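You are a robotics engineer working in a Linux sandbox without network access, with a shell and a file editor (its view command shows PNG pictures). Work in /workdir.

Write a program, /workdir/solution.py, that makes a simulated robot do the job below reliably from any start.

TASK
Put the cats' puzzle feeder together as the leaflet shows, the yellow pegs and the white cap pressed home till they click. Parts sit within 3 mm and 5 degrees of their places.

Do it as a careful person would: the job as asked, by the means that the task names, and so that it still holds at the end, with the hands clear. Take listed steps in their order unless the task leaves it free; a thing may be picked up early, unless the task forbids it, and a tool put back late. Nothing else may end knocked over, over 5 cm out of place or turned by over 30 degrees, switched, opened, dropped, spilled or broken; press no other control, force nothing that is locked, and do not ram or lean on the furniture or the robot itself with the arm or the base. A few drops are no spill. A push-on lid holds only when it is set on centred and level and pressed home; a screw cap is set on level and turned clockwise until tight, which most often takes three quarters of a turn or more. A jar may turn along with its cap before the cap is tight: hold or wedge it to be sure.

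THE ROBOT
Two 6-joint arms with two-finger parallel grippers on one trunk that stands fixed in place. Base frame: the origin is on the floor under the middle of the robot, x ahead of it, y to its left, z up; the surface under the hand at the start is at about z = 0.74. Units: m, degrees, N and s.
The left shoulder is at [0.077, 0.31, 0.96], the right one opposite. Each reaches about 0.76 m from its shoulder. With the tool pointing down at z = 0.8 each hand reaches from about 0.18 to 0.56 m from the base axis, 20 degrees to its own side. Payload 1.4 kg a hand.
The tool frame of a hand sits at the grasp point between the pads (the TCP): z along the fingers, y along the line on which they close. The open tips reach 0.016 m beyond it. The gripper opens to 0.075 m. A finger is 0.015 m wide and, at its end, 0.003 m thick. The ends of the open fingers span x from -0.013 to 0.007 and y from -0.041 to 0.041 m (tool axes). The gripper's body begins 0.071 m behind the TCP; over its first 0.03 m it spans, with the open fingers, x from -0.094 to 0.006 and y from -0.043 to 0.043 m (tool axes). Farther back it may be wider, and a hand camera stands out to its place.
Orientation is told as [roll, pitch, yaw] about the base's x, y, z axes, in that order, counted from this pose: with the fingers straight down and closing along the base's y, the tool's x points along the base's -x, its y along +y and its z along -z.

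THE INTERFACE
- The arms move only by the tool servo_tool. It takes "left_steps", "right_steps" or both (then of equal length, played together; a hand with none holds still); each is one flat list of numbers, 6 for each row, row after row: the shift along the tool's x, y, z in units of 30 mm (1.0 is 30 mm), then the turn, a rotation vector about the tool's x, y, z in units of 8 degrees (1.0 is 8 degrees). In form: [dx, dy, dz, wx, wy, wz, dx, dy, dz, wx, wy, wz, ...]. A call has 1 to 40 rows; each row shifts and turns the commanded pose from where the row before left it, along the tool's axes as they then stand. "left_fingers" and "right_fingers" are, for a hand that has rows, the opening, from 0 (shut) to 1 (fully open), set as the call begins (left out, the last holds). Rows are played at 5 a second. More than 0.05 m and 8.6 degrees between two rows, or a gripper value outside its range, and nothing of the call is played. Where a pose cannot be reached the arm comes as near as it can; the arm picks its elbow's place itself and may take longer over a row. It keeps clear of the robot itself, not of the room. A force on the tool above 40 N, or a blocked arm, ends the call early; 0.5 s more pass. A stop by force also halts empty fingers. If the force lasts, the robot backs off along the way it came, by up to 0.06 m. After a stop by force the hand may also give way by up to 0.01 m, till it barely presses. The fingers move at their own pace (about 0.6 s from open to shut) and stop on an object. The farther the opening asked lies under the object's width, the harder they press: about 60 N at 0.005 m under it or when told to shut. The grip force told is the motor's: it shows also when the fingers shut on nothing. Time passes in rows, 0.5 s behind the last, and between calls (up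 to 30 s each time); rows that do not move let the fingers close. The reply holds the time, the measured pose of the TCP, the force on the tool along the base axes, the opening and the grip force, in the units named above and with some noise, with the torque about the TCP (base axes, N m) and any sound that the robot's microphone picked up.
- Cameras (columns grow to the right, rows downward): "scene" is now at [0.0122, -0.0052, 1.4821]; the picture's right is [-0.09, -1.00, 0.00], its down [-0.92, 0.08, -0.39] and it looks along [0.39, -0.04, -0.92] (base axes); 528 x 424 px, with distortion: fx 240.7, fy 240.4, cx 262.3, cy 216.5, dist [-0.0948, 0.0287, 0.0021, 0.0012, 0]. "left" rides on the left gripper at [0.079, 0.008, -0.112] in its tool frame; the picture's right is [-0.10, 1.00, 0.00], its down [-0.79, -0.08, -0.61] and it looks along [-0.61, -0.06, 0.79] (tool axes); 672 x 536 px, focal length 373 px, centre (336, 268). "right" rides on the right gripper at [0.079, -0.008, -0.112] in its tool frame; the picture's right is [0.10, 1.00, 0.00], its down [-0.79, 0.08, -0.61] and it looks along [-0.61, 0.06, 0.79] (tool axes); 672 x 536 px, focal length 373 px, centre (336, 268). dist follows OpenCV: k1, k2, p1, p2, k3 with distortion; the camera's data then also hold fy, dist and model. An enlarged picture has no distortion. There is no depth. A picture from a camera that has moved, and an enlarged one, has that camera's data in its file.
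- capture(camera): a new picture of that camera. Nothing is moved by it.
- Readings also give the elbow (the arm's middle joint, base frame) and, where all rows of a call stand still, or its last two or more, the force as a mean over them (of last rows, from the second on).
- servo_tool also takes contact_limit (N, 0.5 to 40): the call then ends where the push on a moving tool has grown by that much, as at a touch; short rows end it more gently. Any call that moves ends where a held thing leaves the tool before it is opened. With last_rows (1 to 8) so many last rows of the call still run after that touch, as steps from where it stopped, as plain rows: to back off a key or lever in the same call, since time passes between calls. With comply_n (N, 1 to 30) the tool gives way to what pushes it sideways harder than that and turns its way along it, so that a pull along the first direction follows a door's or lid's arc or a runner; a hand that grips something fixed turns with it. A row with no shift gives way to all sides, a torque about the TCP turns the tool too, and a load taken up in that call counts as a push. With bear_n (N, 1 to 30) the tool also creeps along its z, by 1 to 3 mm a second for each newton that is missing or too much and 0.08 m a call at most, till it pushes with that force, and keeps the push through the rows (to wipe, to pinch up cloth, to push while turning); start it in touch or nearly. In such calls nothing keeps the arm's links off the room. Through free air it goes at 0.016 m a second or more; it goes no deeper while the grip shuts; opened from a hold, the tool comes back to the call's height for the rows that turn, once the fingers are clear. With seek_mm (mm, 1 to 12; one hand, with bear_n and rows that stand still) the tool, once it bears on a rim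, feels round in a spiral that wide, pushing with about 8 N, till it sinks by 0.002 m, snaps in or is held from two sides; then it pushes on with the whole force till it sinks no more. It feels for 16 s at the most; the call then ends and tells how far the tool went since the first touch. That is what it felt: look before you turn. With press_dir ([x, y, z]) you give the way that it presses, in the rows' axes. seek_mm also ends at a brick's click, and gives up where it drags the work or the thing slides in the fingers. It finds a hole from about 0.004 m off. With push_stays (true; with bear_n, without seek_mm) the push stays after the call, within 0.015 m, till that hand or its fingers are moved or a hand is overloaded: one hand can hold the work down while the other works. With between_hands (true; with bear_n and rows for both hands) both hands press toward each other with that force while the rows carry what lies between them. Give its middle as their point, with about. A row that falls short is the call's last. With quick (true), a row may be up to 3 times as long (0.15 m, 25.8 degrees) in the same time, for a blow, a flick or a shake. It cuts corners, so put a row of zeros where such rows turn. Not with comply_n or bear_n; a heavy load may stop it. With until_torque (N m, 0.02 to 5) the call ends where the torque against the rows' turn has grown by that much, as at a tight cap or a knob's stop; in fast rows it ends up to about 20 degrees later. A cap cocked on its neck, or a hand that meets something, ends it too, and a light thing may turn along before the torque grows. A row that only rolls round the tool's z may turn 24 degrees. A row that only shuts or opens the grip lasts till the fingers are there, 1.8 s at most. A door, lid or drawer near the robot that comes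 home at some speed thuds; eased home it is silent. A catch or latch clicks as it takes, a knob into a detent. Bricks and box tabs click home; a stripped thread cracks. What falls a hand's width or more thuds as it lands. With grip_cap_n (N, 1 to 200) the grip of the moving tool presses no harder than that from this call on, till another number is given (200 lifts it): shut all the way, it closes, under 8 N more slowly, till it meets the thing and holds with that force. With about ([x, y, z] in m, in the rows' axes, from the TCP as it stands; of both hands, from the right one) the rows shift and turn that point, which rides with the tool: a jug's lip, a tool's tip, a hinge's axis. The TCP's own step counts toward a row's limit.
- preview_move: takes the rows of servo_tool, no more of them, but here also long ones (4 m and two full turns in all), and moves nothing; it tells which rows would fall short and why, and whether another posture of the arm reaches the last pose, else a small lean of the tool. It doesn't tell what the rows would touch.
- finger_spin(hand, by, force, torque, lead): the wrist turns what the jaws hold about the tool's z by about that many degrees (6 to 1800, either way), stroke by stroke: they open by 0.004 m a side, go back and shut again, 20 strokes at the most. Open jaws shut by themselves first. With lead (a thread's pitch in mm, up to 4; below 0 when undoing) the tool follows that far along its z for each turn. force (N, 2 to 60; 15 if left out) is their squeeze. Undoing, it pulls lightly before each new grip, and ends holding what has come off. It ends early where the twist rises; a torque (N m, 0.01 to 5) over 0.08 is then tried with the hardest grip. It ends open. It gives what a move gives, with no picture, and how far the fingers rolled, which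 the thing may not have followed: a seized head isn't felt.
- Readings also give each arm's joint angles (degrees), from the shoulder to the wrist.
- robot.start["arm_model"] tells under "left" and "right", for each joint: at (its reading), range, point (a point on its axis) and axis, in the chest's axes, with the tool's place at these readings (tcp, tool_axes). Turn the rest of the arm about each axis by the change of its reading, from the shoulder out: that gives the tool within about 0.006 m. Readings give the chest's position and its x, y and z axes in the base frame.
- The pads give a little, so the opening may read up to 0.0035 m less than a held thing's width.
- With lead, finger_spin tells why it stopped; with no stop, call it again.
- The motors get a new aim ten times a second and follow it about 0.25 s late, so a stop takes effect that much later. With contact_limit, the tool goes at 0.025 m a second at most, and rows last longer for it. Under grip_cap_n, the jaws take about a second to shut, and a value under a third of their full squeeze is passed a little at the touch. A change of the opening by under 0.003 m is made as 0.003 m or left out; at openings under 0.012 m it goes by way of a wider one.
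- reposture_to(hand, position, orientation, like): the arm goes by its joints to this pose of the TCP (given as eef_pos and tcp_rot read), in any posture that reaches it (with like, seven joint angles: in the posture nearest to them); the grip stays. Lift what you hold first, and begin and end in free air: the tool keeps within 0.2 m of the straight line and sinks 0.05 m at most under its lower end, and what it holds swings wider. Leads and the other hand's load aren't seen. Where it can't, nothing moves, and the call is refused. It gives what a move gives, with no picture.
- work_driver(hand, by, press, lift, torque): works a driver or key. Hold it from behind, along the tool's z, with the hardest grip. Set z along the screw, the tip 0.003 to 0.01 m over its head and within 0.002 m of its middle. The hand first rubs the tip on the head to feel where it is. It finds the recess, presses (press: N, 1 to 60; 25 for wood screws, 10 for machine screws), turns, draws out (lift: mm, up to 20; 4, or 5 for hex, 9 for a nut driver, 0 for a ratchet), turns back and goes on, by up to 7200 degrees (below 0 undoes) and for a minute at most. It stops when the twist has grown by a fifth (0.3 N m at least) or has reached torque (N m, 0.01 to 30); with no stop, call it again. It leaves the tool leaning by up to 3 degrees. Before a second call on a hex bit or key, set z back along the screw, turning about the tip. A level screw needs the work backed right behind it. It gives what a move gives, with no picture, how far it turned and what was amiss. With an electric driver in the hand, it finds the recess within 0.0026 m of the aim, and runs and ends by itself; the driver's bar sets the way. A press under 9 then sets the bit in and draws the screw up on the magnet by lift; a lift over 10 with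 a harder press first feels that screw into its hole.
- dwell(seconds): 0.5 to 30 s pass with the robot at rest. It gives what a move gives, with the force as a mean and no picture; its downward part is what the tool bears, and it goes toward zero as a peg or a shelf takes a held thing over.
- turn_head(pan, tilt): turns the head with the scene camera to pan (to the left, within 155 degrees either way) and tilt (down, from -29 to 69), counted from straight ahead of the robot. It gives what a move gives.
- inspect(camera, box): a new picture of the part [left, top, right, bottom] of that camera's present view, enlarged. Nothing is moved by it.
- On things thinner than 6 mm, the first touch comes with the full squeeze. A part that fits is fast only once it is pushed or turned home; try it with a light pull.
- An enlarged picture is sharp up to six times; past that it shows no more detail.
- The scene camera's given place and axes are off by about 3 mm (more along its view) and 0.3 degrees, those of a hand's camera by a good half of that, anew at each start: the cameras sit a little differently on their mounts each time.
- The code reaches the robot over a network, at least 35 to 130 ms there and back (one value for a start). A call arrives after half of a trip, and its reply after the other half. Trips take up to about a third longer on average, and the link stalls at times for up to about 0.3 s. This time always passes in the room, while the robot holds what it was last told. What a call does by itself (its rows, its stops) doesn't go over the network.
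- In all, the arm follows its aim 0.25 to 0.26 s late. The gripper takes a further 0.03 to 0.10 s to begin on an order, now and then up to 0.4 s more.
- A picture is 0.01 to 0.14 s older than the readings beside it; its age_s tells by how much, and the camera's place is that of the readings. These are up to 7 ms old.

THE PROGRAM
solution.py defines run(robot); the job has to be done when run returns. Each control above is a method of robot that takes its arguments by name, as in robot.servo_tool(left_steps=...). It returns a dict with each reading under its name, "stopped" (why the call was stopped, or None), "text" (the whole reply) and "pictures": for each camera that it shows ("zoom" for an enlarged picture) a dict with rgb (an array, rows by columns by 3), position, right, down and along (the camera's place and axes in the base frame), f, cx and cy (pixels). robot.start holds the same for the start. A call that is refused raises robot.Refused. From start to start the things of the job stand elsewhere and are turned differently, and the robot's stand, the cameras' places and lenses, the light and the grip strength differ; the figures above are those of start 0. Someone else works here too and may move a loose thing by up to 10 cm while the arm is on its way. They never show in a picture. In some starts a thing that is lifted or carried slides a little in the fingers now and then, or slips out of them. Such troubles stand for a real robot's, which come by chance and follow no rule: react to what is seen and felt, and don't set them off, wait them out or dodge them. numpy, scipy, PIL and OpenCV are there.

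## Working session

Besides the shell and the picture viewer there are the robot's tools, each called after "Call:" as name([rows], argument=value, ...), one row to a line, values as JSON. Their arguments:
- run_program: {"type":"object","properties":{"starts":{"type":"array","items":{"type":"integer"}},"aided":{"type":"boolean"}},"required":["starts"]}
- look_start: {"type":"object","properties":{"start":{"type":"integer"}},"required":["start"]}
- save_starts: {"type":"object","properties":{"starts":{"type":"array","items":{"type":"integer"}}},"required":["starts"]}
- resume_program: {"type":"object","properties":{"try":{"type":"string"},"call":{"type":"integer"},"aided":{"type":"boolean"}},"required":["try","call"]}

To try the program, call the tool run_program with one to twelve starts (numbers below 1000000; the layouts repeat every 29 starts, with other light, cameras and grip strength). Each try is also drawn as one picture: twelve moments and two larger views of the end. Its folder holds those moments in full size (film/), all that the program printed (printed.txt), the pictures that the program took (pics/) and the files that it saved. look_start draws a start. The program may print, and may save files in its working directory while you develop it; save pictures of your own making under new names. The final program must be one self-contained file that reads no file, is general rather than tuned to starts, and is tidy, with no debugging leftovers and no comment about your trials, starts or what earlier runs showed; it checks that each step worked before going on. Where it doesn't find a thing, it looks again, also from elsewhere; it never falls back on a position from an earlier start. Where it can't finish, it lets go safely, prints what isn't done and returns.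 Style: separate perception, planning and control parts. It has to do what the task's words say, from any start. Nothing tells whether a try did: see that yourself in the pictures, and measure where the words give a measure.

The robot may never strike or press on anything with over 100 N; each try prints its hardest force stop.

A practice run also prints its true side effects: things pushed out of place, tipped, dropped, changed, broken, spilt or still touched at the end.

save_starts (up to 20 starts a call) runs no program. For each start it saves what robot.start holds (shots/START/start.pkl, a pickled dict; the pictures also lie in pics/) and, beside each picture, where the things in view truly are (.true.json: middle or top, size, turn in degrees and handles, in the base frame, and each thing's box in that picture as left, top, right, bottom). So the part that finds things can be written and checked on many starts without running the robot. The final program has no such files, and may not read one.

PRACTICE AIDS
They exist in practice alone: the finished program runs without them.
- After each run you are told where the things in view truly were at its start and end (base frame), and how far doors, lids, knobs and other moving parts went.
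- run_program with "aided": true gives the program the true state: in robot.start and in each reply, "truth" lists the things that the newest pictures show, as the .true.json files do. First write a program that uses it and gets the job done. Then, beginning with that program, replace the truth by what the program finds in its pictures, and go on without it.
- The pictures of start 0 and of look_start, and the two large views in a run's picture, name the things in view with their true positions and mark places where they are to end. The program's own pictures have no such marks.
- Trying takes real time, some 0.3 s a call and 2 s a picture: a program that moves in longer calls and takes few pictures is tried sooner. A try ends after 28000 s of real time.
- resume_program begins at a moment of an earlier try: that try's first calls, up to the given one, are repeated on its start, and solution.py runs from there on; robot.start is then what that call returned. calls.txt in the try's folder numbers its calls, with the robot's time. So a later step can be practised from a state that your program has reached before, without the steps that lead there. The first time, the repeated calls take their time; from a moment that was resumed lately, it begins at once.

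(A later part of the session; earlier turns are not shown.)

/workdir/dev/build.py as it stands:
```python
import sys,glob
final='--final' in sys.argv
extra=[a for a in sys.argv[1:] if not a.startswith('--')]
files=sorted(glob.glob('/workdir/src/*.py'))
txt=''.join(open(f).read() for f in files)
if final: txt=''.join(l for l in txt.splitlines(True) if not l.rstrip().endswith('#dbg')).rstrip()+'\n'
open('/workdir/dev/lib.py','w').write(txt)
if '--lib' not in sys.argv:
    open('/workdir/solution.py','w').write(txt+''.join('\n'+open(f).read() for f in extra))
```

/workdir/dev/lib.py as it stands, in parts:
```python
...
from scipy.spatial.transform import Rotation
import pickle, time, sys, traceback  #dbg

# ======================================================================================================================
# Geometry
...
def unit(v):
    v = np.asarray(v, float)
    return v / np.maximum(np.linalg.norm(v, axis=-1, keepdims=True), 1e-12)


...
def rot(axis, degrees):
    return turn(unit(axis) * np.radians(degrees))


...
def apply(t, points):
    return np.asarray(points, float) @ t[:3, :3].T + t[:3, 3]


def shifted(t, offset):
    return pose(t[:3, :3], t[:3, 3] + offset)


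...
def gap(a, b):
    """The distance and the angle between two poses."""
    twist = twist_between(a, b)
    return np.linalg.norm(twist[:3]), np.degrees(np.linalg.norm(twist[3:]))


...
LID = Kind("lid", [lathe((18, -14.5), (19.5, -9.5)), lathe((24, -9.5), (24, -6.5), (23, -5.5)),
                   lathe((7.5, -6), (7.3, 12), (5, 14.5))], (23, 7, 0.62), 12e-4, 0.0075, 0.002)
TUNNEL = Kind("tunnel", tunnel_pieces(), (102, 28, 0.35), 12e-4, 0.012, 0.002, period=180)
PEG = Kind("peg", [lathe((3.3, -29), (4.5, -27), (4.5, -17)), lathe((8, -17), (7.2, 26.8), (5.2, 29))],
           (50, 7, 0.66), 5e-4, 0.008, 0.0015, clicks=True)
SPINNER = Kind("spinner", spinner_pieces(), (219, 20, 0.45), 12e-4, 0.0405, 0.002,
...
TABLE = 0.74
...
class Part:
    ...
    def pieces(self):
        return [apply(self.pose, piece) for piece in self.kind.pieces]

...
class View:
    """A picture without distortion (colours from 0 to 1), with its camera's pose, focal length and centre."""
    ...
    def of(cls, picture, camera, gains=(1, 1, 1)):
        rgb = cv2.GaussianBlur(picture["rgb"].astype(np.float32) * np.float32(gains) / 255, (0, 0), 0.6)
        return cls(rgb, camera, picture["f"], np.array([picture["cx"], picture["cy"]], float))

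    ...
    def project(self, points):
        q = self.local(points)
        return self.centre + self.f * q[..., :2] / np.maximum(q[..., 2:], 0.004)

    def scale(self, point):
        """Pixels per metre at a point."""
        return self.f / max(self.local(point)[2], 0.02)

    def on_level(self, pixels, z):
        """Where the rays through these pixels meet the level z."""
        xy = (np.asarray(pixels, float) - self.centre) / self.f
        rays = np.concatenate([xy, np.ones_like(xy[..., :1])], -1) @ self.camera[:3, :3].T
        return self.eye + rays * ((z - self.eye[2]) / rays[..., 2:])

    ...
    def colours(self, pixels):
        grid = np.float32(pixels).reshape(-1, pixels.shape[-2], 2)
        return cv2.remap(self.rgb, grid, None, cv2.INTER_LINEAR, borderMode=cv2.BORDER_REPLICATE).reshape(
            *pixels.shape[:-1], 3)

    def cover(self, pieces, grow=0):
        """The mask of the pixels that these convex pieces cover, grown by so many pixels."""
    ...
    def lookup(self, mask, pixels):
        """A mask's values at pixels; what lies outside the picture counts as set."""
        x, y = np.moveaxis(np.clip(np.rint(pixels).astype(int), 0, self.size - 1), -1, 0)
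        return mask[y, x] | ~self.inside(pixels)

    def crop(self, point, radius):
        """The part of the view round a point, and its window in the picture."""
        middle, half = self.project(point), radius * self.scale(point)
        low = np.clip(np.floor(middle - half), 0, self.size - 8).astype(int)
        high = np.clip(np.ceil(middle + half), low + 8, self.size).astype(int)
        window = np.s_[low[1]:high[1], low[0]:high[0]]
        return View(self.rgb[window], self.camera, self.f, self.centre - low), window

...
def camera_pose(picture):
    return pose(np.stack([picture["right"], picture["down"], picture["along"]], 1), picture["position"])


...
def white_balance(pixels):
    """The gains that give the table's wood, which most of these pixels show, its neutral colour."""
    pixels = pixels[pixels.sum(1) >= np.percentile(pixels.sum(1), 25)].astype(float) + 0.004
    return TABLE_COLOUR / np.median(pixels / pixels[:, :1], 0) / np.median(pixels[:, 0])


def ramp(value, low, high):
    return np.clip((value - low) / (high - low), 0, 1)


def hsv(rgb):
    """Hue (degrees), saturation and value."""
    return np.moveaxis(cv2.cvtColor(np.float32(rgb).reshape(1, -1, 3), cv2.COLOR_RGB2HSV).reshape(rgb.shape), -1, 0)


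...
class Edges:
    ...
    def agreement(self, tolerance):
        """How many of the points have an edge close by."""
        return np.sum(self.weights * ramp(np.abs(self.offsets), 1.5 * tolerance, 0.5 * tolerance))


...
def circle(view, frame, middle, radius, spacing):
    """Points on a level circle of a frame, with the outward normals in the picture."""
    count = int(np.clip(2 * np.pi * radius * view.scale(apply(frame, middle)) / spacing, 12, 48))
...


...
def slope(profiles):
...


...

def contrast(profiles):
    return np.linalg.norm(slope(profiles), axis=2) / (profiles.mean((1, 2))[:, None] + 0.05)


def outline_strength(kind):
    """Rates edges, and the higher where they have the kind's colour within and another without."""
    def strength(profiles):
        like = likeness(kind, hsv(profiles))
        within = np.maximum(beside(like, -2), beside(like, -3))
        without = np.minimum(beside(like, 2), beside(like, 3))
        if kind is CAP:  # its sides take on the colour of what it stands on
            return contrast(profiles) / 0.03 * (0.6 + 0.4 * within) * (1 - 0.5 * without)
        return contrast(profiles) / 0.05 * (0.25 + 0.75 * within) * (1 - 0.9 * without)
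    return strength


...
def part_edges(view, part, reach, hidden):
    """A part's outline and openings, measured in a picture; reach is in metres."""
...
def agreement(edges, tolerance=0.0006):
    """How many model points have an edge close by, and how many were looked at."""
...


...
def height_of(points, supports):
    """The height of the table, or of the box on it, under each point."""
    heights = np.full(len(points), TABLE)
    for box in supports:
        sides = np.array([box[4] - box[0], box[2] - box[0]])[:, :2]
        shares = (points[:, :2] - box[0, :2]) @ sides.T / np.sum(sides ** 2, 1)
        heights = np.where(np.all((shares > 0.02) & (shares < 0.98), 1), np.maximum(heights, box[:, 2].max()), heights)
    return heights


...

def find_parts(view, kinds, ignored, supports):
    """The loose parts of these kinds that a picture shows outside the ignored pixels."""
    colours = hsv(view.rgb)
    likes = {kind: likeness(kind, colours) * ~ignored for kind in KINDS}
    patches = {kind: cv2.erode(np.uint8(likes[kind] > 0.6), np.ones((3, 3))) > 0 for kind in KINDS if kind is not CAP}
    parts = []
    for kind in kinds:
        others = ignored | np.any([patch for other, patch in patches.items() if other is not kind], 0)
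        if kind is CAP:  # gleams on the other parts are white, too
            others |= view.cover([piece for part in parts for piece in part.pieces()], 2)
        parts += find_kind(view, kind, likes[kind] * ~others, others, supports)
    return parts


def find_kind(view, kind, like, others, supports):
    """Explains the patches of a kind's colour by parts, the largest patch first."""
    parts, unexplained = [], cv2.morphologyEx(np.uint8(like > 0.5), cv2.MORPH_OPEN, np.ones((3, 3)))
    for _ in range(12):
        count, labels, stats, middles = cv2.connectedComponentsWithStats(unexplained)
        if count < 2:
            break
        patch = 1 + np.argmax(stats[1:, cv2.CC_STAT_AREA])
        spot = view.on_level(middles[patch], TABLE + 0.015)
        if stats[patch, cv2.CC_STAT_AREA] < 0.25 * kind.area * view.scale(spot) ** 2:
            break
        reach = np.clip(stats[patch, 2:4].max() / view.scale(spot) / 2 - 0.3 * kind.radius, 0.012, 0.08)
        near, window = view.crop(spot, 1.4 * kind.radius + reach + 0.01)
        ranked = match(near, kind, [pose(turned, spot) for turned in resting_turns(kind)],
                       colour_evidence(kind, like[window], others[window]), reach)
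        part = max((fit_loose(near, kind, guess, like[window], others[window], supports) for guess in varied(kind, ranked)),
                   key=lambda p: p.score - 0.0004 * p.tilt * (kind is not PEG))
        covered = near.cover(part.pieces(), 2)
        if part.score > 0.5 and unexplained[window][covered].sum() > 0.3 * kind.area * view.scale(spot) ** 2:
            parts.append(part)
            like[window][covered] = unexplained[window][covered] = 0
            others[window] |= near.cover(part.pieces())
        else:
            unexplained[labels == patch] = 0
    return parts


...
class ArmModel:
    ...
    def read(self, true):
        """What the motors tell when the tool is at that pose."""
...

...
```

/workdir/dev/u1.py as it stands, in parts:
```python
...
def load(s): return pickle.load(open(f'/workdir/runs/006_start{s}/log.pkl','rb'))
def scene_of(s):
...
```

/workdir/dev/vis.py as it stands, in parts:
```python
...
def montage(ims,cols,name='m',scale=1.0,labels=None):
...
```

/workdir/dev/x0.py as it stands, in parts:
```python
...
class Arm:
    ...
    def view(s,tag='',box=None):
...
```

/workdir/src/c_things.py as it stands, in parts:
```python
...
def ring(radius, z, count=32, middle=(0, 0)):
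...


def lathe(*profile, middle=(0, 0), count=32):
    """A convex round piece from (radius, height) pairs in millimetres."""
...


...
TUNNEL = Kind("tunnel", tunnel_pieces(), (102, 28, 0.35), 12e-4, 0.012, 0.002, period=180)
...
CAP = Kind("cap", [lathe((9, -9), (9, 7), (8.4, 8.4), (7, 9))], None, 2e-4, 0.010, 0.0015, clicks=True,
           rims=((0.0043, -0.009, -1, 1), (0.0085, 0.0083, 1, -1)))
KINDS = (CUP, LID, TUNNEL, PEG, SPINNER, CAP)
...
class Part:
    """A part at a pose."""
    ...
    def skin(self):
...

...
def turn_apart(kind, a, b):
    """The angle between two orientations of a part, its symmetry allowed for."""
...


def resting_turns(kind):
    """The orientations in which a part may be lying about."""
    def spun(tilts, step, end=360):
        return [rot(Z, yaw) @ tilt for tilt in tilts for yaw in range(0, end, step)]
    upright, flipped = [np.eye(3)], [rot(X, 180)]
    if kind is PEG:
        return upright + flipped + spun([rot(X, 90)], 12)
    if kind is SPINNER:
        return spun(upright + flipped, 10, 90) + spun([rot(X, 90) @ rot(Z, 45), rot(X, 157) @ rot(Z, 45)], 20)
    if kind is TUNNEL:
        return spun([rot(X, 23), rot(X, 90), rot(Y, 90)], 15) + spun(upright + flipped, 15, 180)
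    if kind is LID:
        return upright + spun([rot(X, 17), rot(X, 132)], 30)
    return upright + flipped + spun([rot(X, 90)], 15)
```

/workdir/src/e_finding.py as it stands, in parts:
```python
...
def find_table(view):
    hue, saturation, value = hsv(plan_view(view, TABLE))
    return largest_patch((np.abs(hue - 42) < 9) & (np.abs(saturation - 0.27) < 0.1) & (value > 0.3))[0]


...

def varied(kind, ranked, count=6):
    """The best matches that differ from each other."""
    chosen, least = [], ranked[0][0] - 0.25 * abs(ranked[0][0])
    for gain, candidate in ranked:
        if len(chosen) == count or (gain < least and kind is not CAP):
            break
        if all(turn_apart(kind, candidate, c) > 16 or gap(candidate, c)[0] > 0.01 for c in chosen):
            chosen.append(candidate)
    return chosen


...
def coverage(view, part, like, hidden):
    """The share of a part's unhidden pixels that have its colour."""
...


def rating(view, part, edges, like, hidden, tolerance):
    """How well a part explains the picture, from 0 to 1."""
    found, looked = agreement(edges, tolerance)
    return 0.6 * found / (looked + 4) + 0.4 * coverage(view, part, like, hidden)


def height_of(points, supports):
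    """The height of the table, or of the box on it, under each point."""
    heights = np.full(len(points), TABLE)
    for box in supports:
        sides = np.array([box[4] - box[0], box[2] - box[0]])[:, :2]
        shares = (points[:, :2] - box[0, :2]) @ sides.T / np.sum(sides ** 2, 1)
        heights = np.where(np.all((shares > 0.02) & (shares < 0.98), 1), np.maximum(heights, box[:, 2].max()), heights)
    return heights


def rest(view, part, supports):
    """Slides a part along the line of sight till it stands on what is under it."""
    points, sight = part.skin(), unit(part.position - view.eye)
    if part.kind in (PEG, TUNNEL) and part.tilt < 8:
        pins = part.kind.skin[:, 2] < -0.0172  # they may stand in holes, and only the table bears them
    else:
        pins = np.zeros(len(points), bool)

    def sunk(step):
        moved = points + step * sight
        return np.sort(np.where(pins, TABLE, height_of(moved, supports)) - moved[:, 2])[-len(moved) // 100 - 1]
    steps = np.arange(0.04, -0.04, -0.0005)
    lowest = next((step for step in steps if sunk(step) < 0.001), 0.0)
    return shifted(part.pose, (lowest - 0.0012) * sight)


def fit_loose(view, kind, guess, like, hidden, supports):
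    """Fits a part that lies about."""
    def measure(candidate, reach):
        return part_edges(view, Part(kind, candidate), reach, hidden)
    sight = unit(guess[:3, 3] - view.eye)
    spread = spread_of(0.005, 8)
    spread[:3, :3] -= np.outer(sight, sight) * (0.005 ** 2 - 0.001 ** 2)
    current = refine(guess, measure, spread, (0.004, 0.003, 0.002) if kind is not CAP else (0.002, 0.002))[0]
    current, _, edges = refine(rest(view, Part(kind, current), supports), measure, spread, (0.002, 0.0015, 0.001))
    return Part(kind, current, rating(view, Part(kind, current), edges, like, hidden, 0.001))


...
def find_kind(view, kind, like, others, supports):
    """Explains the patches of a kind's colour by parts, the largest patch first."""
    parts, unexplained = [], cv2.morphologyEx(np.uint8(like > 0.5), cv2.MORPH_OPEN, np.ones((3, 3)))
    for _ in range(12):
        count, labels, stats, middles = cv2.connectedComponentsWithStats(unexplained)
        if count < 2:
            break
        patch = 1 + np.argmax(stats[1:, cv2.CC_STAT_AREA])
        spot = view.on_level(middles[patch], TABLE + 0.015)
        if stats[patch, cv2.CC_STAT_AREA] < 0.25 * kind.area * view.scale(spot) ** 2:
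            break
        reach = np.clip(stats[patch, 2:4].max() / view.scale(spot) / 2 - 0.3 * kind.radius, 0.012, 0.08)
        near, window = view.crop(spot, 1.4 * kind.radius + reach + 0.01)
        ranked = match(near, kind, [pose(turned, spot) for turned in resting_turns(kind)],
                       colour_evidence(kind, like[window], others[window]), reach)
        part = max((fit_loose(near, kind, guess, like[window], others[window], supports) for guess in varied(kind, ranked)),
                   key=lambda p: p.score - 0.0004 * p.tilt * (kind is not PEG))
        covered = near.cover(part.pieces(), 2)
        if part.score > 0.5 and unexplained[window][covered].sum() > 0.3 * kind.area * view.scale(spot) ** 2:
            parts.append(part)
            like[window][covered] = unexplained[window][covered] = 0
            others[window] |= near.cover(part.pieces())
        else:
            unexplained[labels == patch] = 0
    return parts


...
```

View /workdir/v/m.png

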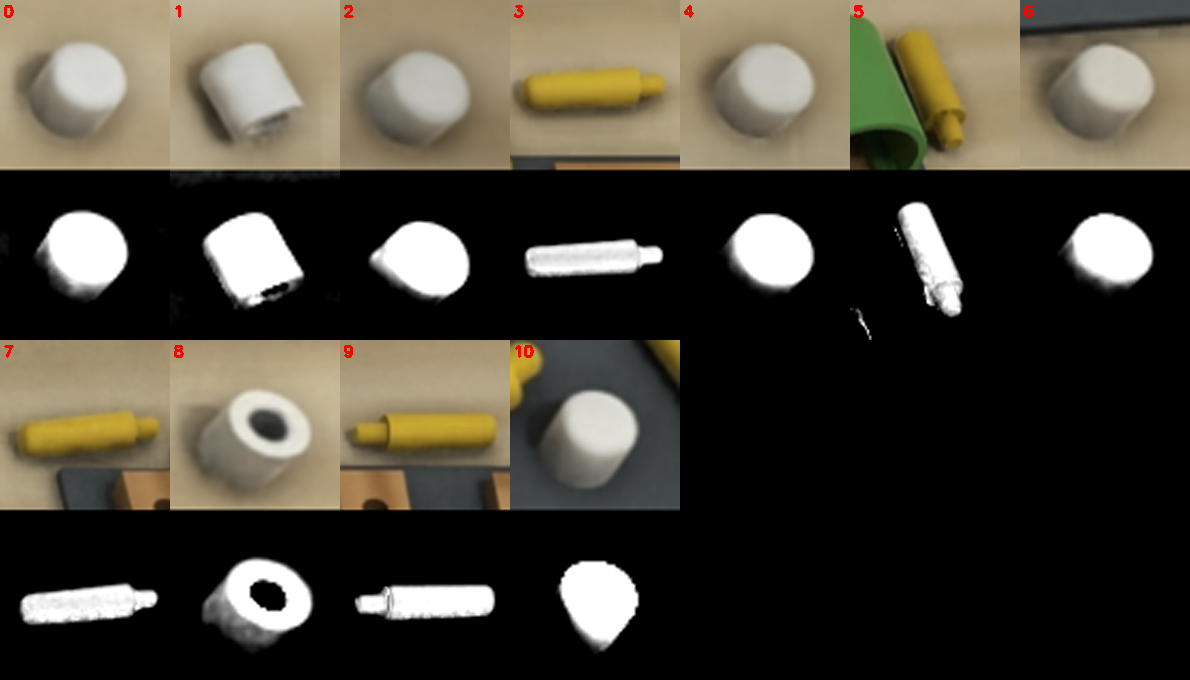

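```bash
cd /workdir; python3 - <<'E'
p='src/c_things.py'; s=open(p).read()
s=s.replace("(50, 7, 0.66)","(49, 7, 0.58)")
open(p,'w').write(s)
p='src/e_finding.py'; s=open(p).read()
s=s.replace('''        sides = np.array([box[4] - box[0], box[2] - box[0]])[:, :2]
        shares = (points[:, :2] - box[0, :2]) @ sides.T / np.sum(sides ** 2, 1)
        heights = np.where(np.all((shares > 0.02) & (shares < 0.98), 1), np.maximum(heights, box[:, 2].max()), heights)
''','''        sides = np.array([box[4] - box[0], box[2] - box[0]])[:, :2]
        within = np.linalg.norm(sides, axis=1) / 2 - np.abs((points - box.mean(0))[:, :2] @ unit(sides).T)
        heights = np.where(within.min(1) > 0.0025, np.maximum(heights, box[:, 2].max()), heights)
''')
s=s.replace("        covered = near.cover(part.pieces(), 2)\n","        covered = near.cover(part.pieces(), 2)\n        if VERBOSE: print('  cand', kind.name, (part.position * 1000).round(), round(part.tilt), round(part.score, 2), round(unexplained[window][covered].sum() / kind.area / view.scale(spot) ** 2, 2))  #dbg\n")
open(p,'w').write(s)
p='src/a_geometry.py'; s=open(p).read()
s=s.replace("import pickle, time, sys, traceback  #dbg\n","import pickle, time, sys, traceback  #dbg\nVERBOSE = False  #dbg\n")
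open(p,'w').write(s)
E
cd dev; python3 build.py --lib; python3 - <<'E'
from u1 import *
import lib; lib.VERBOSE=True
import io,contextlib
for s in (2,7,10,13):
    f=io.StringIO()
    with contextlib.redirect_stdout(f): v,sc,tr,C=scene_of(s)
    print(s,len(sc.loose)); print('\n'.join(l for l in f.getvalue().split('\n') if 'peg' in l or 'cap' in l or 'lid' in l))
E
```

```text
2 12
  cand lid [424. 383. 761.] 1 0.94 1.35
  cand lid [587. 410. 761.] 1 0.9 1.23
  cand lid [630. 527. 755.] 2 0.84 1.21
  cand peg [ 367. -252.  750.] 84 0.9 1.52
  cand peg [ 495. -286.  754.] 91 0.87 1.61
  cand peg [ 506. -197.  754.] 88 0.93 1.48
  cand peg [ 484. -251.  754.] 89 0.81 1.33
  cand cap [301. 631. 750.] 73 0.46 3.27
  cand cap [299. 615. 764.] 17 0.46 0.0
  cand cap [305. 627. 750.] 14 0.46 0.0
  cand cap [306. 631. 750.] 79 0.46 0.0
  cand cap [262. 569. 758.] 13 0.34 0.0
  cand cap [391. 628. 749.] 88 0.44 2.93
  cand cap [350. 631. 749.] 82 0.45 0.0
  cand cap [323. 678. 749.] 90 0.23 3.59
  cand cap [267. 670. 749.] 80 0.26 2.43
  cand cap [435. 627. 750.] 17 0.39 0.0
  cand cap [476. 632. 749.] 89 0.37 0.0
  cand cap [559. 632. 749.] 84 0.35 2.08
7 11
  cand lid [580. 400. 755.] 0 0.79 0.89
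  cand lid [299. 374. 754.] 122 0.37 0.45
  cand lid [501. 423. 755.] 1 0.75 0.62
  cand peg [ 336. -379.  748.] 88 0.91 1.64
  cand peg [ 635. -361.  755.] 96 0.83 1.4
  cand peg [ 652. -484.  748.] 92 0.86 1.39
  cand peg [ 500. -344.  778.] 5 0.77 1.05
  cand cap [430. 358. 760.] 89 0.45 2.73
  cand cap [423. 527. 749.] 87 0.42 2.92
  cand cap [300. 478. 761.] 90 0.3 3.08
  cand cap [300. 527. 750.] 80 0.42 3.02
  cand cap [425. 527. 750.] 80 0.42 0.0
  cand cap [301. 527. 750.] 81 0.42 0.0
  cand cap [558. 487. 749.] 0 0.32 3.12
  cand cap [633. 527. 749.] 82 0.41 2.93
  cand cap [426. 527. 750.] 79 0.42 0.0
  cand cap [316. 334. 750.] 73 0.41 2.27
  cand cap [314. 334. 750.] 109 0.42 0.0
  cand cap [472. 524. 749.] 85 0.39 0.0
10 12
  cand lid [352. 209. 756.] 4 0.92 1.34
  cand lid [541. 349. 755.] 1 0.82 1.18
  cand lid [575. 257. 761.] 1 0.9 1.23
  cand peg [ 638. -419.  768.] 94 0.88 1.86
  cand peg [ 413. -391.  749.] 93 0.88 1.4
  cand peg [ 719. -371.  748.] 93 0.54 1.47
  cand peg [ 686. -415.  754.] 91 0.84 1.17
  cand cap [357. 472. 750.] 79 0.41 2.93
  cand cap [359. 470. 751.] 118 0.43 0.0
  cand cap [351. 463. 762.] 116 0.44 0.0
  cand cap [357. 472. 749.] 83 0.41 0.0
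  cand cap [483. 471. 750.] 81 0.39 2.75
  cand cap [482. 471. 750.] 82 0.39 0.0
  cand cap [211. 371. 749.] 86 0.37 2.58
  cand cap [314. 410. 753.] 3 0.27 0.0
  cand cap [482. 472. 749.] 87 0.39 0.0
  cand cap [529. 472. 749.] 83 0.36 0.0
  cand cap [613. 471. 749.] 91 0.33 1.67
  cand cap [691. 471. 749.] 86 0.35 2.35
13 13
  cand lid [278. 346. 755.] 2 0.64 0.79
  cand lid [616. 414. 761.] 2 0.87 1.19
  cand lid [544. 449. 761.] 1 0.79 0.87
  cand peg [ 447. -354.  756.] 97 0.92 1.59
  cand peg [ 443. -287.  755.] 84 0.92 1.47
  cand peg [ 585. -208.  754.] 89 0.93 1.44
  cand peg [ 670. -264.  749.] 85 0.52 1.46
  cand cap [437. 557. 749.] 88 0.42 2.81
  cand cap [292. 284. 749.] 90 0.24 1.76
  cand cap [255. 298. 749.] 92 0.25 0.84
  cand cap [ 435. -319.  756.] 5 0.8 1.36
  cand cap [385. 312. 749.] 85 0.36 0.11
```

```bash
cd /workdir/dev; cat >> u1.py <<'E'
def draw(view,edges,c,w,sc=2):
    u=view.project(c); o=u-w
    im=cv2.resize(cv2.getRectSubPix(np.uint8(np.clip(view.rgb*255,0,255)),(2*w+1,2*w+1),(float(u[0]),float(u[1]))),None,fx=sc,fy=sc,interpolation=cv2.INTER_CUBIC)
    for e in edges:
        for p,n,d,wt in zip(view.project(e.points),e.normals,e.offsets,e.weights):
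            q=((p-o+.5)*sc-.5); cv2.circle(im,(int(round(q[0])),int(round(q[1]))),2,(0,255,0) if wt>.5 and abs(d)<1.3 else (255,0,0) if wt>.5 else (0,0,255),-1)
    return im
E
python3 - <<'E'
from u1 import *
ims=[]
for s in (10,13,7):
    v,sc,tr,C=scene_of(s); H=hsv(v.rgb)
    for p in sc.loose:
        if (p.kind is PEG and p.score<.85) or p.kind is LID:
            ims.append(draw(v,part_edges(v,p,.001,v.cover([])),p.position,48,3))
        if p.kind is LID:
            m=cv2.erode(np.uint8(v.cover(p.pieces())),np.ones((5,5)))>0; print(s,'lid h',np.percentile(H[0][m],[5,50,95]).round(),'s',np.percentile(H[1][m],[5,50,95]).round(2))
    m=cv2.erode(np.uint8(v.cover([t for t in sc.trays if t[:,2].max()>.755])),np.ones((3,3)))>0; m&=H[0]<36; print(s,'rack h',np.percentile(H[0][m],[1,5,50,95]).round(),'s',np.percentile(H[1][m],[5,50,95,99]).round(2))
montage(ims,5)
for s in (1,4,10,13):
    L,tr=load(s); G={l['h']:white_balance(l['pic']['rgb'][:200,150:520].reshape(-1,3)/255) for l in L if l['tag']=='tips'}
    for l in L:
        if l['tag']=='cup lid':
            v=View.of(l['pic'],camera_pose(l['pic']),G[l['h']]); c,_=v.crop(np.array(l['t']['centre']),.008); H=hsv(c.rgb); print(s,'hand',np.percentile(H[0],[5,50,95]).round(),np.percentile(H[1],[5,50,95]).round(2),H[2].mean().round(2),G[l['h']].round(2))
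E
```

```text
10 lid h [22. 23. 24.] s [0.67 0.72 0.81]
10 lid h [22. 23. 24.] s [0.72 0.75 0.83]
10 lid h [22. 23. 24.] s [0.63 0.71 0.82]
10 rack h [29. 30. 32. 33.] s [0.46 0.53 0.61 0.71]
13 lid h [22. 23. 25.] s [0.65 0.75 0.84]
13 lid h [21. 23. 24.] s [0.56 0.69 0.84]
13 lid h [20. 23. 24.] s [0.53 0.63 0.83]
13 rack h [28. 30. 32. 33.] s [0.45 0.53 0.64 0.78]
7 lid h [22. 25. 26.] s [0.58 0.69 0.84]
7 lid h [21. 24. 26.] s [0.55 0.62 0.84]
7 rack h [29. 30. 32. 34.] s [0.48 0.56 0.64 0.71]
1 hand [22. 25. 26.] [0.7  0.75 0.77] 0.82 [1.02 1.04 1.05]
1 hand [21. 23. 25.] [0.67 0.73 0.83] 0.81 [1.02 1.04 1.05]
1 hand [21. 23. 25.] [0.71 0.76 0.84] 0.7 [1.02 1.04 1.05]
4 hand [23. 26. 27.] [0.71 0.75 0.78] 0.72 [0.83 0.85 0.84]
4 hand [21. 23. 25.] [0.63 0.81 0.86] 0.61 [0.83 0.85 0.84]
4 hand [21. 22. 25.] [0.78 0.83 0.86] 0.54 [0.83 0.85 0.84]
10 hand [22. 24. 25.] [0.74 0.78 0.8 ] 0.72 [1.11 1.05 0.98]
10 hand [22. 24. 24.] [0.72 0.76 0.84] 0.68 [1.11 1.05 0.98]
10 hand [22. 23. 24.] [0.76 0.78 0.85] 0.63 [1.11 1.05 0.98]
13 hand [21. 24. 26.] [0.71 0.77 0.85] 0.65 [0.97 0.93 0.88]
13 hand [21. 23. 25.] [0.72 0.79 0.87] 0.6 [0.97 0.93 0.88]
13 hand [21. 23. 25.] [0.76 0.8  0.87] 0.54 [0.97 0.93 0.88]
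```

View /workdir/v/m.png

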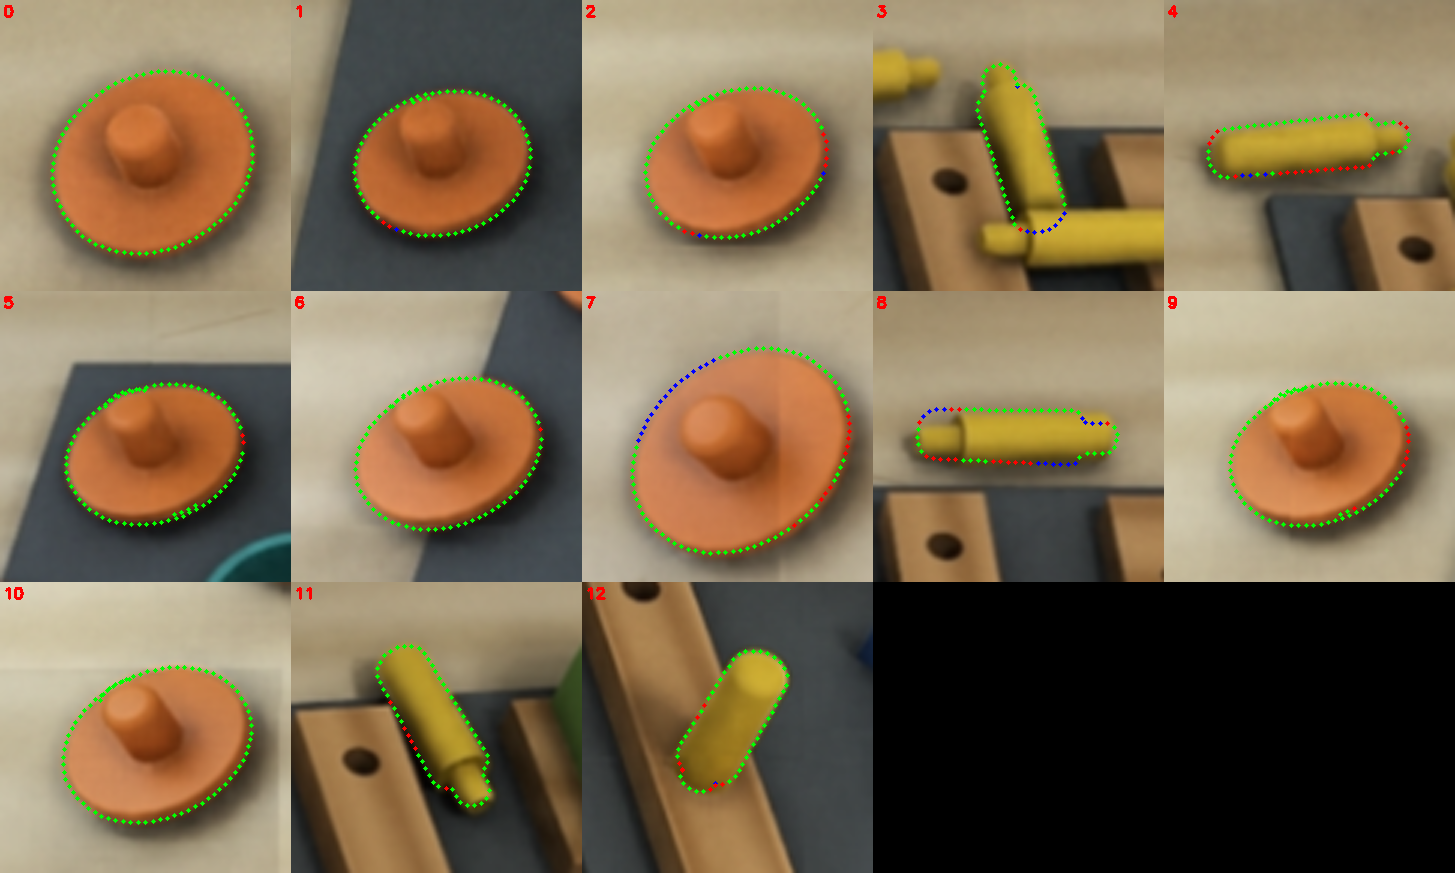

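```bash
cd /workdir; python3 - <<'E'
p='src/c_things.py'; s=open(p).read()
s=s.replace("(23, 7, 0.62)","(21, 7, 0.46)")
open(p,'w').write(s)
p='src/d_vision.py'; s=open(p).read()
a=s.index('def contrast'); b=s.index('def outline_strength')
s=s[:a]+'''def contrast(profiles, shading=1.0):
    """How fast the colour changes along the profiles; changes of brightness alone count by the given share."""
    change = slope(np.log(profiles + 0.05))
    brightness = change.mean(2)
    return np.hypot(1.5 * np.linalg.norm(change - brightness[..., None], axis=2), 1.7 * shading * brightness)


'''+s[b:]
s=s.replace("return contrast(profiles) / 0.05 * (0.25 + 0.75 * within) * (1 - 0.9 * without)","return contrast(profiles, 0.35) / 0.04 * (0.3 + 0.7 * within) * (1 - 0.9 * without)")
s=s.replace("return contrast(profiles) / 0.03 * (0.6 + 0.4 * within) * (1 - 0.5 * without)","return contrast(profiles, 0.7) / 0.025 * (0.6 + 0.4 * within) * (1 - 0.5 * without)")
open(p,'w').write(s)
p='src/e_finding.py'; s=open(p).read()
s=s.replace('''            others |= view.cover([piece for part in parts for piece in part.pieces()], 2)
''','''            others |= view.cover([piece for part in parts for piece in part.pieces()], 2)
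            likes[kind] *= stands_out(view, colours)
''')
s=s.replace('''def find_parts(view, kinds''','''def stands_out(view, colours):
    """How much each pixel is paler or brighter than its surroundings, from 0 to 1: glare on the table isn't."""
    size = 2 * int(0.03 * view.scale(view.on_level(view.centre, TABLE))) + 1
    _, saturation, value = colours
    usual = [cv2.medianBlur(np.uint8(np.clip(c, 0, 1) * 255), min(size, 151)) / 255 for c in (saturation, value)]
    return np.maximum(ramp(usual[0] - saturation, 0.03, 0.07), ramp(value - usual[1], 0.12, 0.2))


def find_parts(view, kinds''')
open(p,'w').write(s)
E
cd dev; python3 build.py --lib; sed -i 's/np.abs(e).max()>3 or abs(p.tilt-t0\[.tilt.\])>5 or p.score<.8/np.abs(e).max()>5 or abs(p.tilt-t0["tilt"])>5 or p.score<.8 or p.kind is CAP/' u1.py; python3 u1.py;  python3 - <<'E'
from u1 import *
import lib; lib.VERBOSE=True
import io,contextlib
for s in (1,2,3,4,7,10,13):
    f=io.StringIO()
    with contextlib.redirect_stdout(f): v,sc,tr,C=scene_of(s)
    print(s,len(sc.loose),[l[6:] for l in f.getvalue().split('\n') if l and float(l.split()[-2])<.7])
E
```

```text
1 board [1.7 3.9] 0.2 C [-0.8  0.   3.5 -0.1  0.1 -0. ] 4 2 13 8.2
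    peg [-2.1  1.5  2.3] 85 91 0.9
    peg [-2.7  2.2  2.5] 96 91 0.79
    peg [-3.4  3.1  1.2] 87 91 0.77
    cap [-1.2  2.5  0.5] 3 0 0.84
2 board [-0.6  5.8] -0.2 C [-2.3  0.7 -1.7  0.1  0.1 -0.1] 4 2 13 8.7
    cap [-1.1  2.   0.2] 84 90 0.81
3 board [ 0.1 -0.1] -0.2 C [ 0.5  3.8  6.9 -0.  -0.   0. ] 4 2 13 9.0
    tunnel [ 10.6  -9.  -19.5] 6 11 0.79
    peg [-3.8  0.8  1.1] 93 91 0.77
    peg [ 15.2 -10.5 -21.3] 179 0 0.76
    cap [-3.   3.4  0.5] 3 0 0.82
4 board [ 0.1 -0.3] 0.3 C [ 0.8  0.1  2.  -0.1 -0.   0. ] 4 2 13 7.6
    peg [-1.5  0.4  1.6] 84 91 0.89
    peg [-2.5  1.4 -0.1] 73 74 0.78
    cap [-1.2  1.2  0.9] 3 0 0.81
7 board [-3.   0.4] -0.1 C [ 2.5  3.5  0.8  0.2 -0.2  0.1] 4 2 13 6.9
    peg [ 16.  -12.7 -21.8] 177 0 0.77
    cap [-1.4 -0.8  0.1] 94 0 0.58
10 board [ 0.5 -6.4] -0.7 C [ 1.6  3.8 -0.8  0.3 -0.1  0.1] 4 2 13 7.0
    tunnel [-5.5  2.1 -0.1] 91 90 0.88
    peg [-6.   0.3  1.5] 88 91 0.87
    peg [-3.1  2.5  1.1] 92 91 0.79
    peg [-6.3  2.4  2.1] 93 88 0.77
    peg [-6.4  1.2  0.9] 90 91 0.77
    cap [-3.7  2.3  0.9] 7 180 0.74
13 board [ 3.7 -1. ] -0.5 C [-1.8  1.6 -0.1  0.1  0.1 -0.1] 4 2 13 6.9
    peg [-5.1  1.8  1.9] 94 91 0.86
    cap [-4.   2.7  0.2] 173 0 0.65
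1 13 [' cap [481. 628. 750.] 75 0.27 0.7', ' cap [226. 607. 749.] 65 0.22 0.52', ' cap [271. 624. 751.] 68 0.23 0.55', ' cap [318. 439. 749.] 90 0.14 0.53', ' cap [391. 629. 750.] 82 0.28 0.5', ' cap [524. 628. 751.] 73 0.26 0.51', ' cap [719. 629. 750.] 72 0.25 0.62', ' cap [273. 479. 749.] 89 0.12 0.4', ' cap [557. 629. 749.] 80 0.23 0.38', ' cap [640. 630. 749.] 80 0.21 0.41', ' cap [354. 628. 751.] 72 0.22 0.28']
2 13 [' cap [270. 625. 751.] 68 0.24 0.68', ' cap [228. 611. 750.] 65 0.23 0.51', ' cap [479. 630. 751.] 74 0.27 0.55', ' cap [557. 631. 749.] 81 0.25 0.4', ' cap [391. 631. 749.] 77 0.26 0.3', ' cap [520. 630. 750.] 64 0.24 0.32', ' cap [354. 629. 751.] 74 0.23 0.29']
3 13 [' cap [306. 577. 749.] 89 0.27 0.67', ' cap [394. 576. 750.] 77 0.28 0.62', ' cap [350. 577. 749.] 85 0.21 0.47', ' cap [271. 572. 750.] 69 0.23 0.42', ' cap [233. 558. 751.] 61 0.24 0.39', ' cap [478. 577. 749.] 106 0.27 0.49', ' cap [721. 575. 750.] 68 0.28 0.63', ' cap [642. 578. 747.] 102 0.25 0.48', ' cap [563. 576. 749.] 95 0.19 0.32', ' cap [683. 575. 749.] 81 0.18 0.27']
4 13 [' cap [268. 617. 751.] 67 0.23 0.51', ' cap [390. 623. 750.] 108 0.28 0.57', ' cap [303. 623. 750.] 74 0.25 0.49', ' cap [227. 603. 750.] 66 0.2 0.44', ' cap [200. 583. 750.] 106 0.21 0.4', ' cap [478. 622. 751.] 75 0.26 0.56', ' cap [350. 624. 749.] 74 0.24 0.41', ' cap [634. 625. 749.] 83 0.21 0.45', ' cap [554. 625. 749.] 81 0.21 0.29']
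7 13 [' cap [ 390. -407.  749.] 94 0.58 1.21']
10 13 [' cap [782. 493. 750.] 177 0.64 1.9']
13 13 [' cap [ 435. -318.  755.] 173 0.65 1.34', ' cap [728. 623. 750.] 75 0.37 1.14', ' cap [211. 317. 749.] 83 0.15 0.36']
```

```bash
cd /workdir; python3 - <<'E'
p='src/c_things.py'; s=open(p).read()
s=s.replace("rims=((0.0043, -0.009, -1, 1), (0.0085, 0.0083, 1, -1)))","rims=((0.0043, -0.009, -1, 1), (0.009, -0.009, -1, -1), (0.0085, 0.0083, 1, -1)))")
s=s.replace("return upright + flipped + spun([rot(X, 90)], 12)","return upright + spun([rot(X, 90)], 12)")
open(p,'w').write(s)
p='src/e_finding.py'; s=open(p).read()
s=s.replace("(np.abs(hue - 42) < 9) & (np.abs(saturation - 0.27) < 0.1)","(np.abs(hue - 43) < 7) & (np.abs(saturation - 0.25) < 0.12)")
a=s.index('def rating'); b=s.index('def height_of')
s=s[:a]+'''def cap_shading(view, cap):
    """How well the light and shade on a cap fit its pose: what faces up is bright, and its bore is dark."""
    side, spokes = lathe(*[(9, z) for z in range(-7, 7, 3)], count=16), np.tile(ring(1, 0, 16), (5, 1))
    faces = lathe((1, 9), (4, 9), (6, 9), (6.7, -9), (1, -9), (2.5, -9), count=16)
    points = apply(cap, np.vstack([side, faces]))
    normals = np.vstack([spokes, np.outer(np.sign(faces[:, 2]), Z)]) @ cap[:3, :3].T
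    expected = (0.7 + 0.3 * normals[:, 2]) * np.where(np.arange(len(points)) < len(points) - 32, 1, 0.45)
    facing = np.maximum(np.sum(normals * unit(view.eye - points), 1) - 0.1, 0)
    (a, shared), (_, b) = np.cov(expected, view.colours(view.project(points))[:, 2], aweights=facing)
    return shared / np.sqrt((a + 0.001) * (b + 0.001))


def rating(view, part, edges, like, hidden, tolerance):
    """How well a part explains the picture, from 0 to 1."""
    found, looked = agreement(edges, tolerance)
    colour = coverage(view, part, like, hidden)
    if part.kind is CAP:
        colour = min(colour / 0.5, 1) * cap_shading(view, part.pose)
    return 0.6 * found / (looked + 4) + 0.4 * colour


'''+s[b:]
a=s.index('def rest('); b=s.index('def fit_loose')
s=s[:a]+'''def rest(view, part, like, supports):
    """Slides a part along the line of sight till what is seen of it stands on something."""
    points, sight = part.skin(), unit(part.position - view.eye)
    borne = view.lookup(like > 0.3, view.project(points)) | (part.kind is CAP)
    if part.kind in (PEG, TUNNEL) and part.tilt < 15:
        borne &= part.kind.skin[:, 2] > -0.0172  # its pins may stand in holes

    def sunk(step):
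        moved = points + step * sight
        return np.mean(moved[:, 2] < np.where(borne, height_of(moved, supports), TABLE) - 0.001) > 0.01
    return shifted(part.pose, (next(filter(sunk, np.arange(-0.05, 0.04, 0.0005)), 0.0) - 0.0015) * sight)


'''+s[b:]
s=s.replace("rest(view, Part(kind, current), supports)","rest(view, Part(kind, current), like, supports)")
s=s.replace("rating(view, Part(kind, current), edges, like, hidden, 0.001))","rating(view, Part(kind, current), edges, like, hidden, 0.0012))")
s=s.replace('''def varied(kind, ranked, count=6):
    """The best matches that differ from each other."""
    chosen, least = [], ranked[0][0] - 0.25 * abs(ranked[0][0])
    for gain, candidate in ranked:
        if len(chosen) == count or (gain < least and kind is not CAP):
            break
        if all(turn_apart(kind, candidate, c) > 16 or gap(candidate, c)[0] > 0.01 for c in chosen):
''','''def varied(kind, ranked):
    """The best matches that differ from each other; a cap's outline tells too little to leave any out."""
    chosen, apart = [], 40 if kind is CAP else 16
    for gain, candidate in ranked:
        if kind is not CAP and (len(chosen) == 6 or gain < ranked[0][0] - 0.25 * abs(ranked[0][0])):
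            break
        if all(turn_apart(kind, candidate, c) > apart or gap(candidate, c)[0] > 0.01 for c in chosen):
''')
s=s.replace("if stats[patch, cv2.CC_STAT_AREA] < 0.25 * kind.area","if stats[patch, cv2.CC_STAT_AREA] < (0.5 if kind is CAP else 0.25) * kind.area")
open(p,'w').write(s)
E
cd dev; python3 build.py --lib; python3 u1.py; python3 - <<'E'
from u1 import *
ims=[]
for s in (1,2,3,4,7,10,13):
    v,sc,tr,C=scene_of(s)
    for p in sc.loose:
        if p.kind in(PEG,TUNNEL,CAP):
            ims.append(cv2.resize(draw(v,part_edges(v,p,.001,v.cover([])),p.position,{PEG:48,TUNNEL:60,CAP:24}[p.kind],3 if p.kind is not CAP else 6),(230,230),interpolation=cv2.INTER_AREA))
montage(ims,6)
E
```

```text
1 board [1.7 3.9] 0.2 C [-0.8  0.   3.5 -0.1  0.1 -0. ] 4 2 13 7.1
    peg [-2.2  1.5  2.6] 85 91 0.91
    cap [-1.1  2.4  0.3] 3 0 0.94
2 board [-0.6  5.8] -0.2 C [-2.3  0.7 -1.7  0.1  0.1 -0.1] 4 2 13 6.3
    cap [-1.  2.  0.] 84 90 0.85
3 board [ 0.1 -0.1] -0.2 C [ 0.5  3.8  6.9 -0.  -0.   0. ] 4 2 13 6.8
    tunnel [-5.2  2.6 -0.3] 12 11 0.9
    peg [-3.6  0.7  0.9] 93 91 0.79
    peg [-2.4 -0.4  0.3] 4 0 0.76
    cap [-2.9  3.3  0.3] 3 0 0.92
4 board [ 0.1 -0.3] 0.3 C [ 0.8  0.1  2.  -0.1 -0.   0. ] 4 2 13 7.2
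    peg [-1.4  0.4  1.4] 85 91 0.91
    cap [-1.2  1.1  0.7] 3 0 0.93
7 board [-3.   0.4] -0.1 C [ 2.5  3.5  0.8  0.2 -0.2  0.1] 4 2 13 5.8
    peg [-1.3 -0.5  0.4] 5 0 0.76
    cap [-1.4  1.7 -0.2] 3 0 0.94
10 board [ 0.5 -6.4] -0.7 C [ 1.6  3.8 -0.8  0.3 -0.1  0.1] 4 2 13 5.9
    tunnel [-5.4  2.  -0.2] 91 90 0.92
    peg [-5.8  0.3  1.3] 88 91 0.89
    peg [-6.2  2.3  2. ] 93 88 0.82
    peg [-6.3  1.1  0.8] 90 91 0.81
    cap [-4.2  2.9  0.1] 179 180 0.91
13 board [ 3.7 -1. ] -0.5 C [-1.8  1.6 -0.1  0.1  0.1 -0.1] 4 2 13 6.8
    cap [-3.4  2.3  0.6] 5 0 0.91
```

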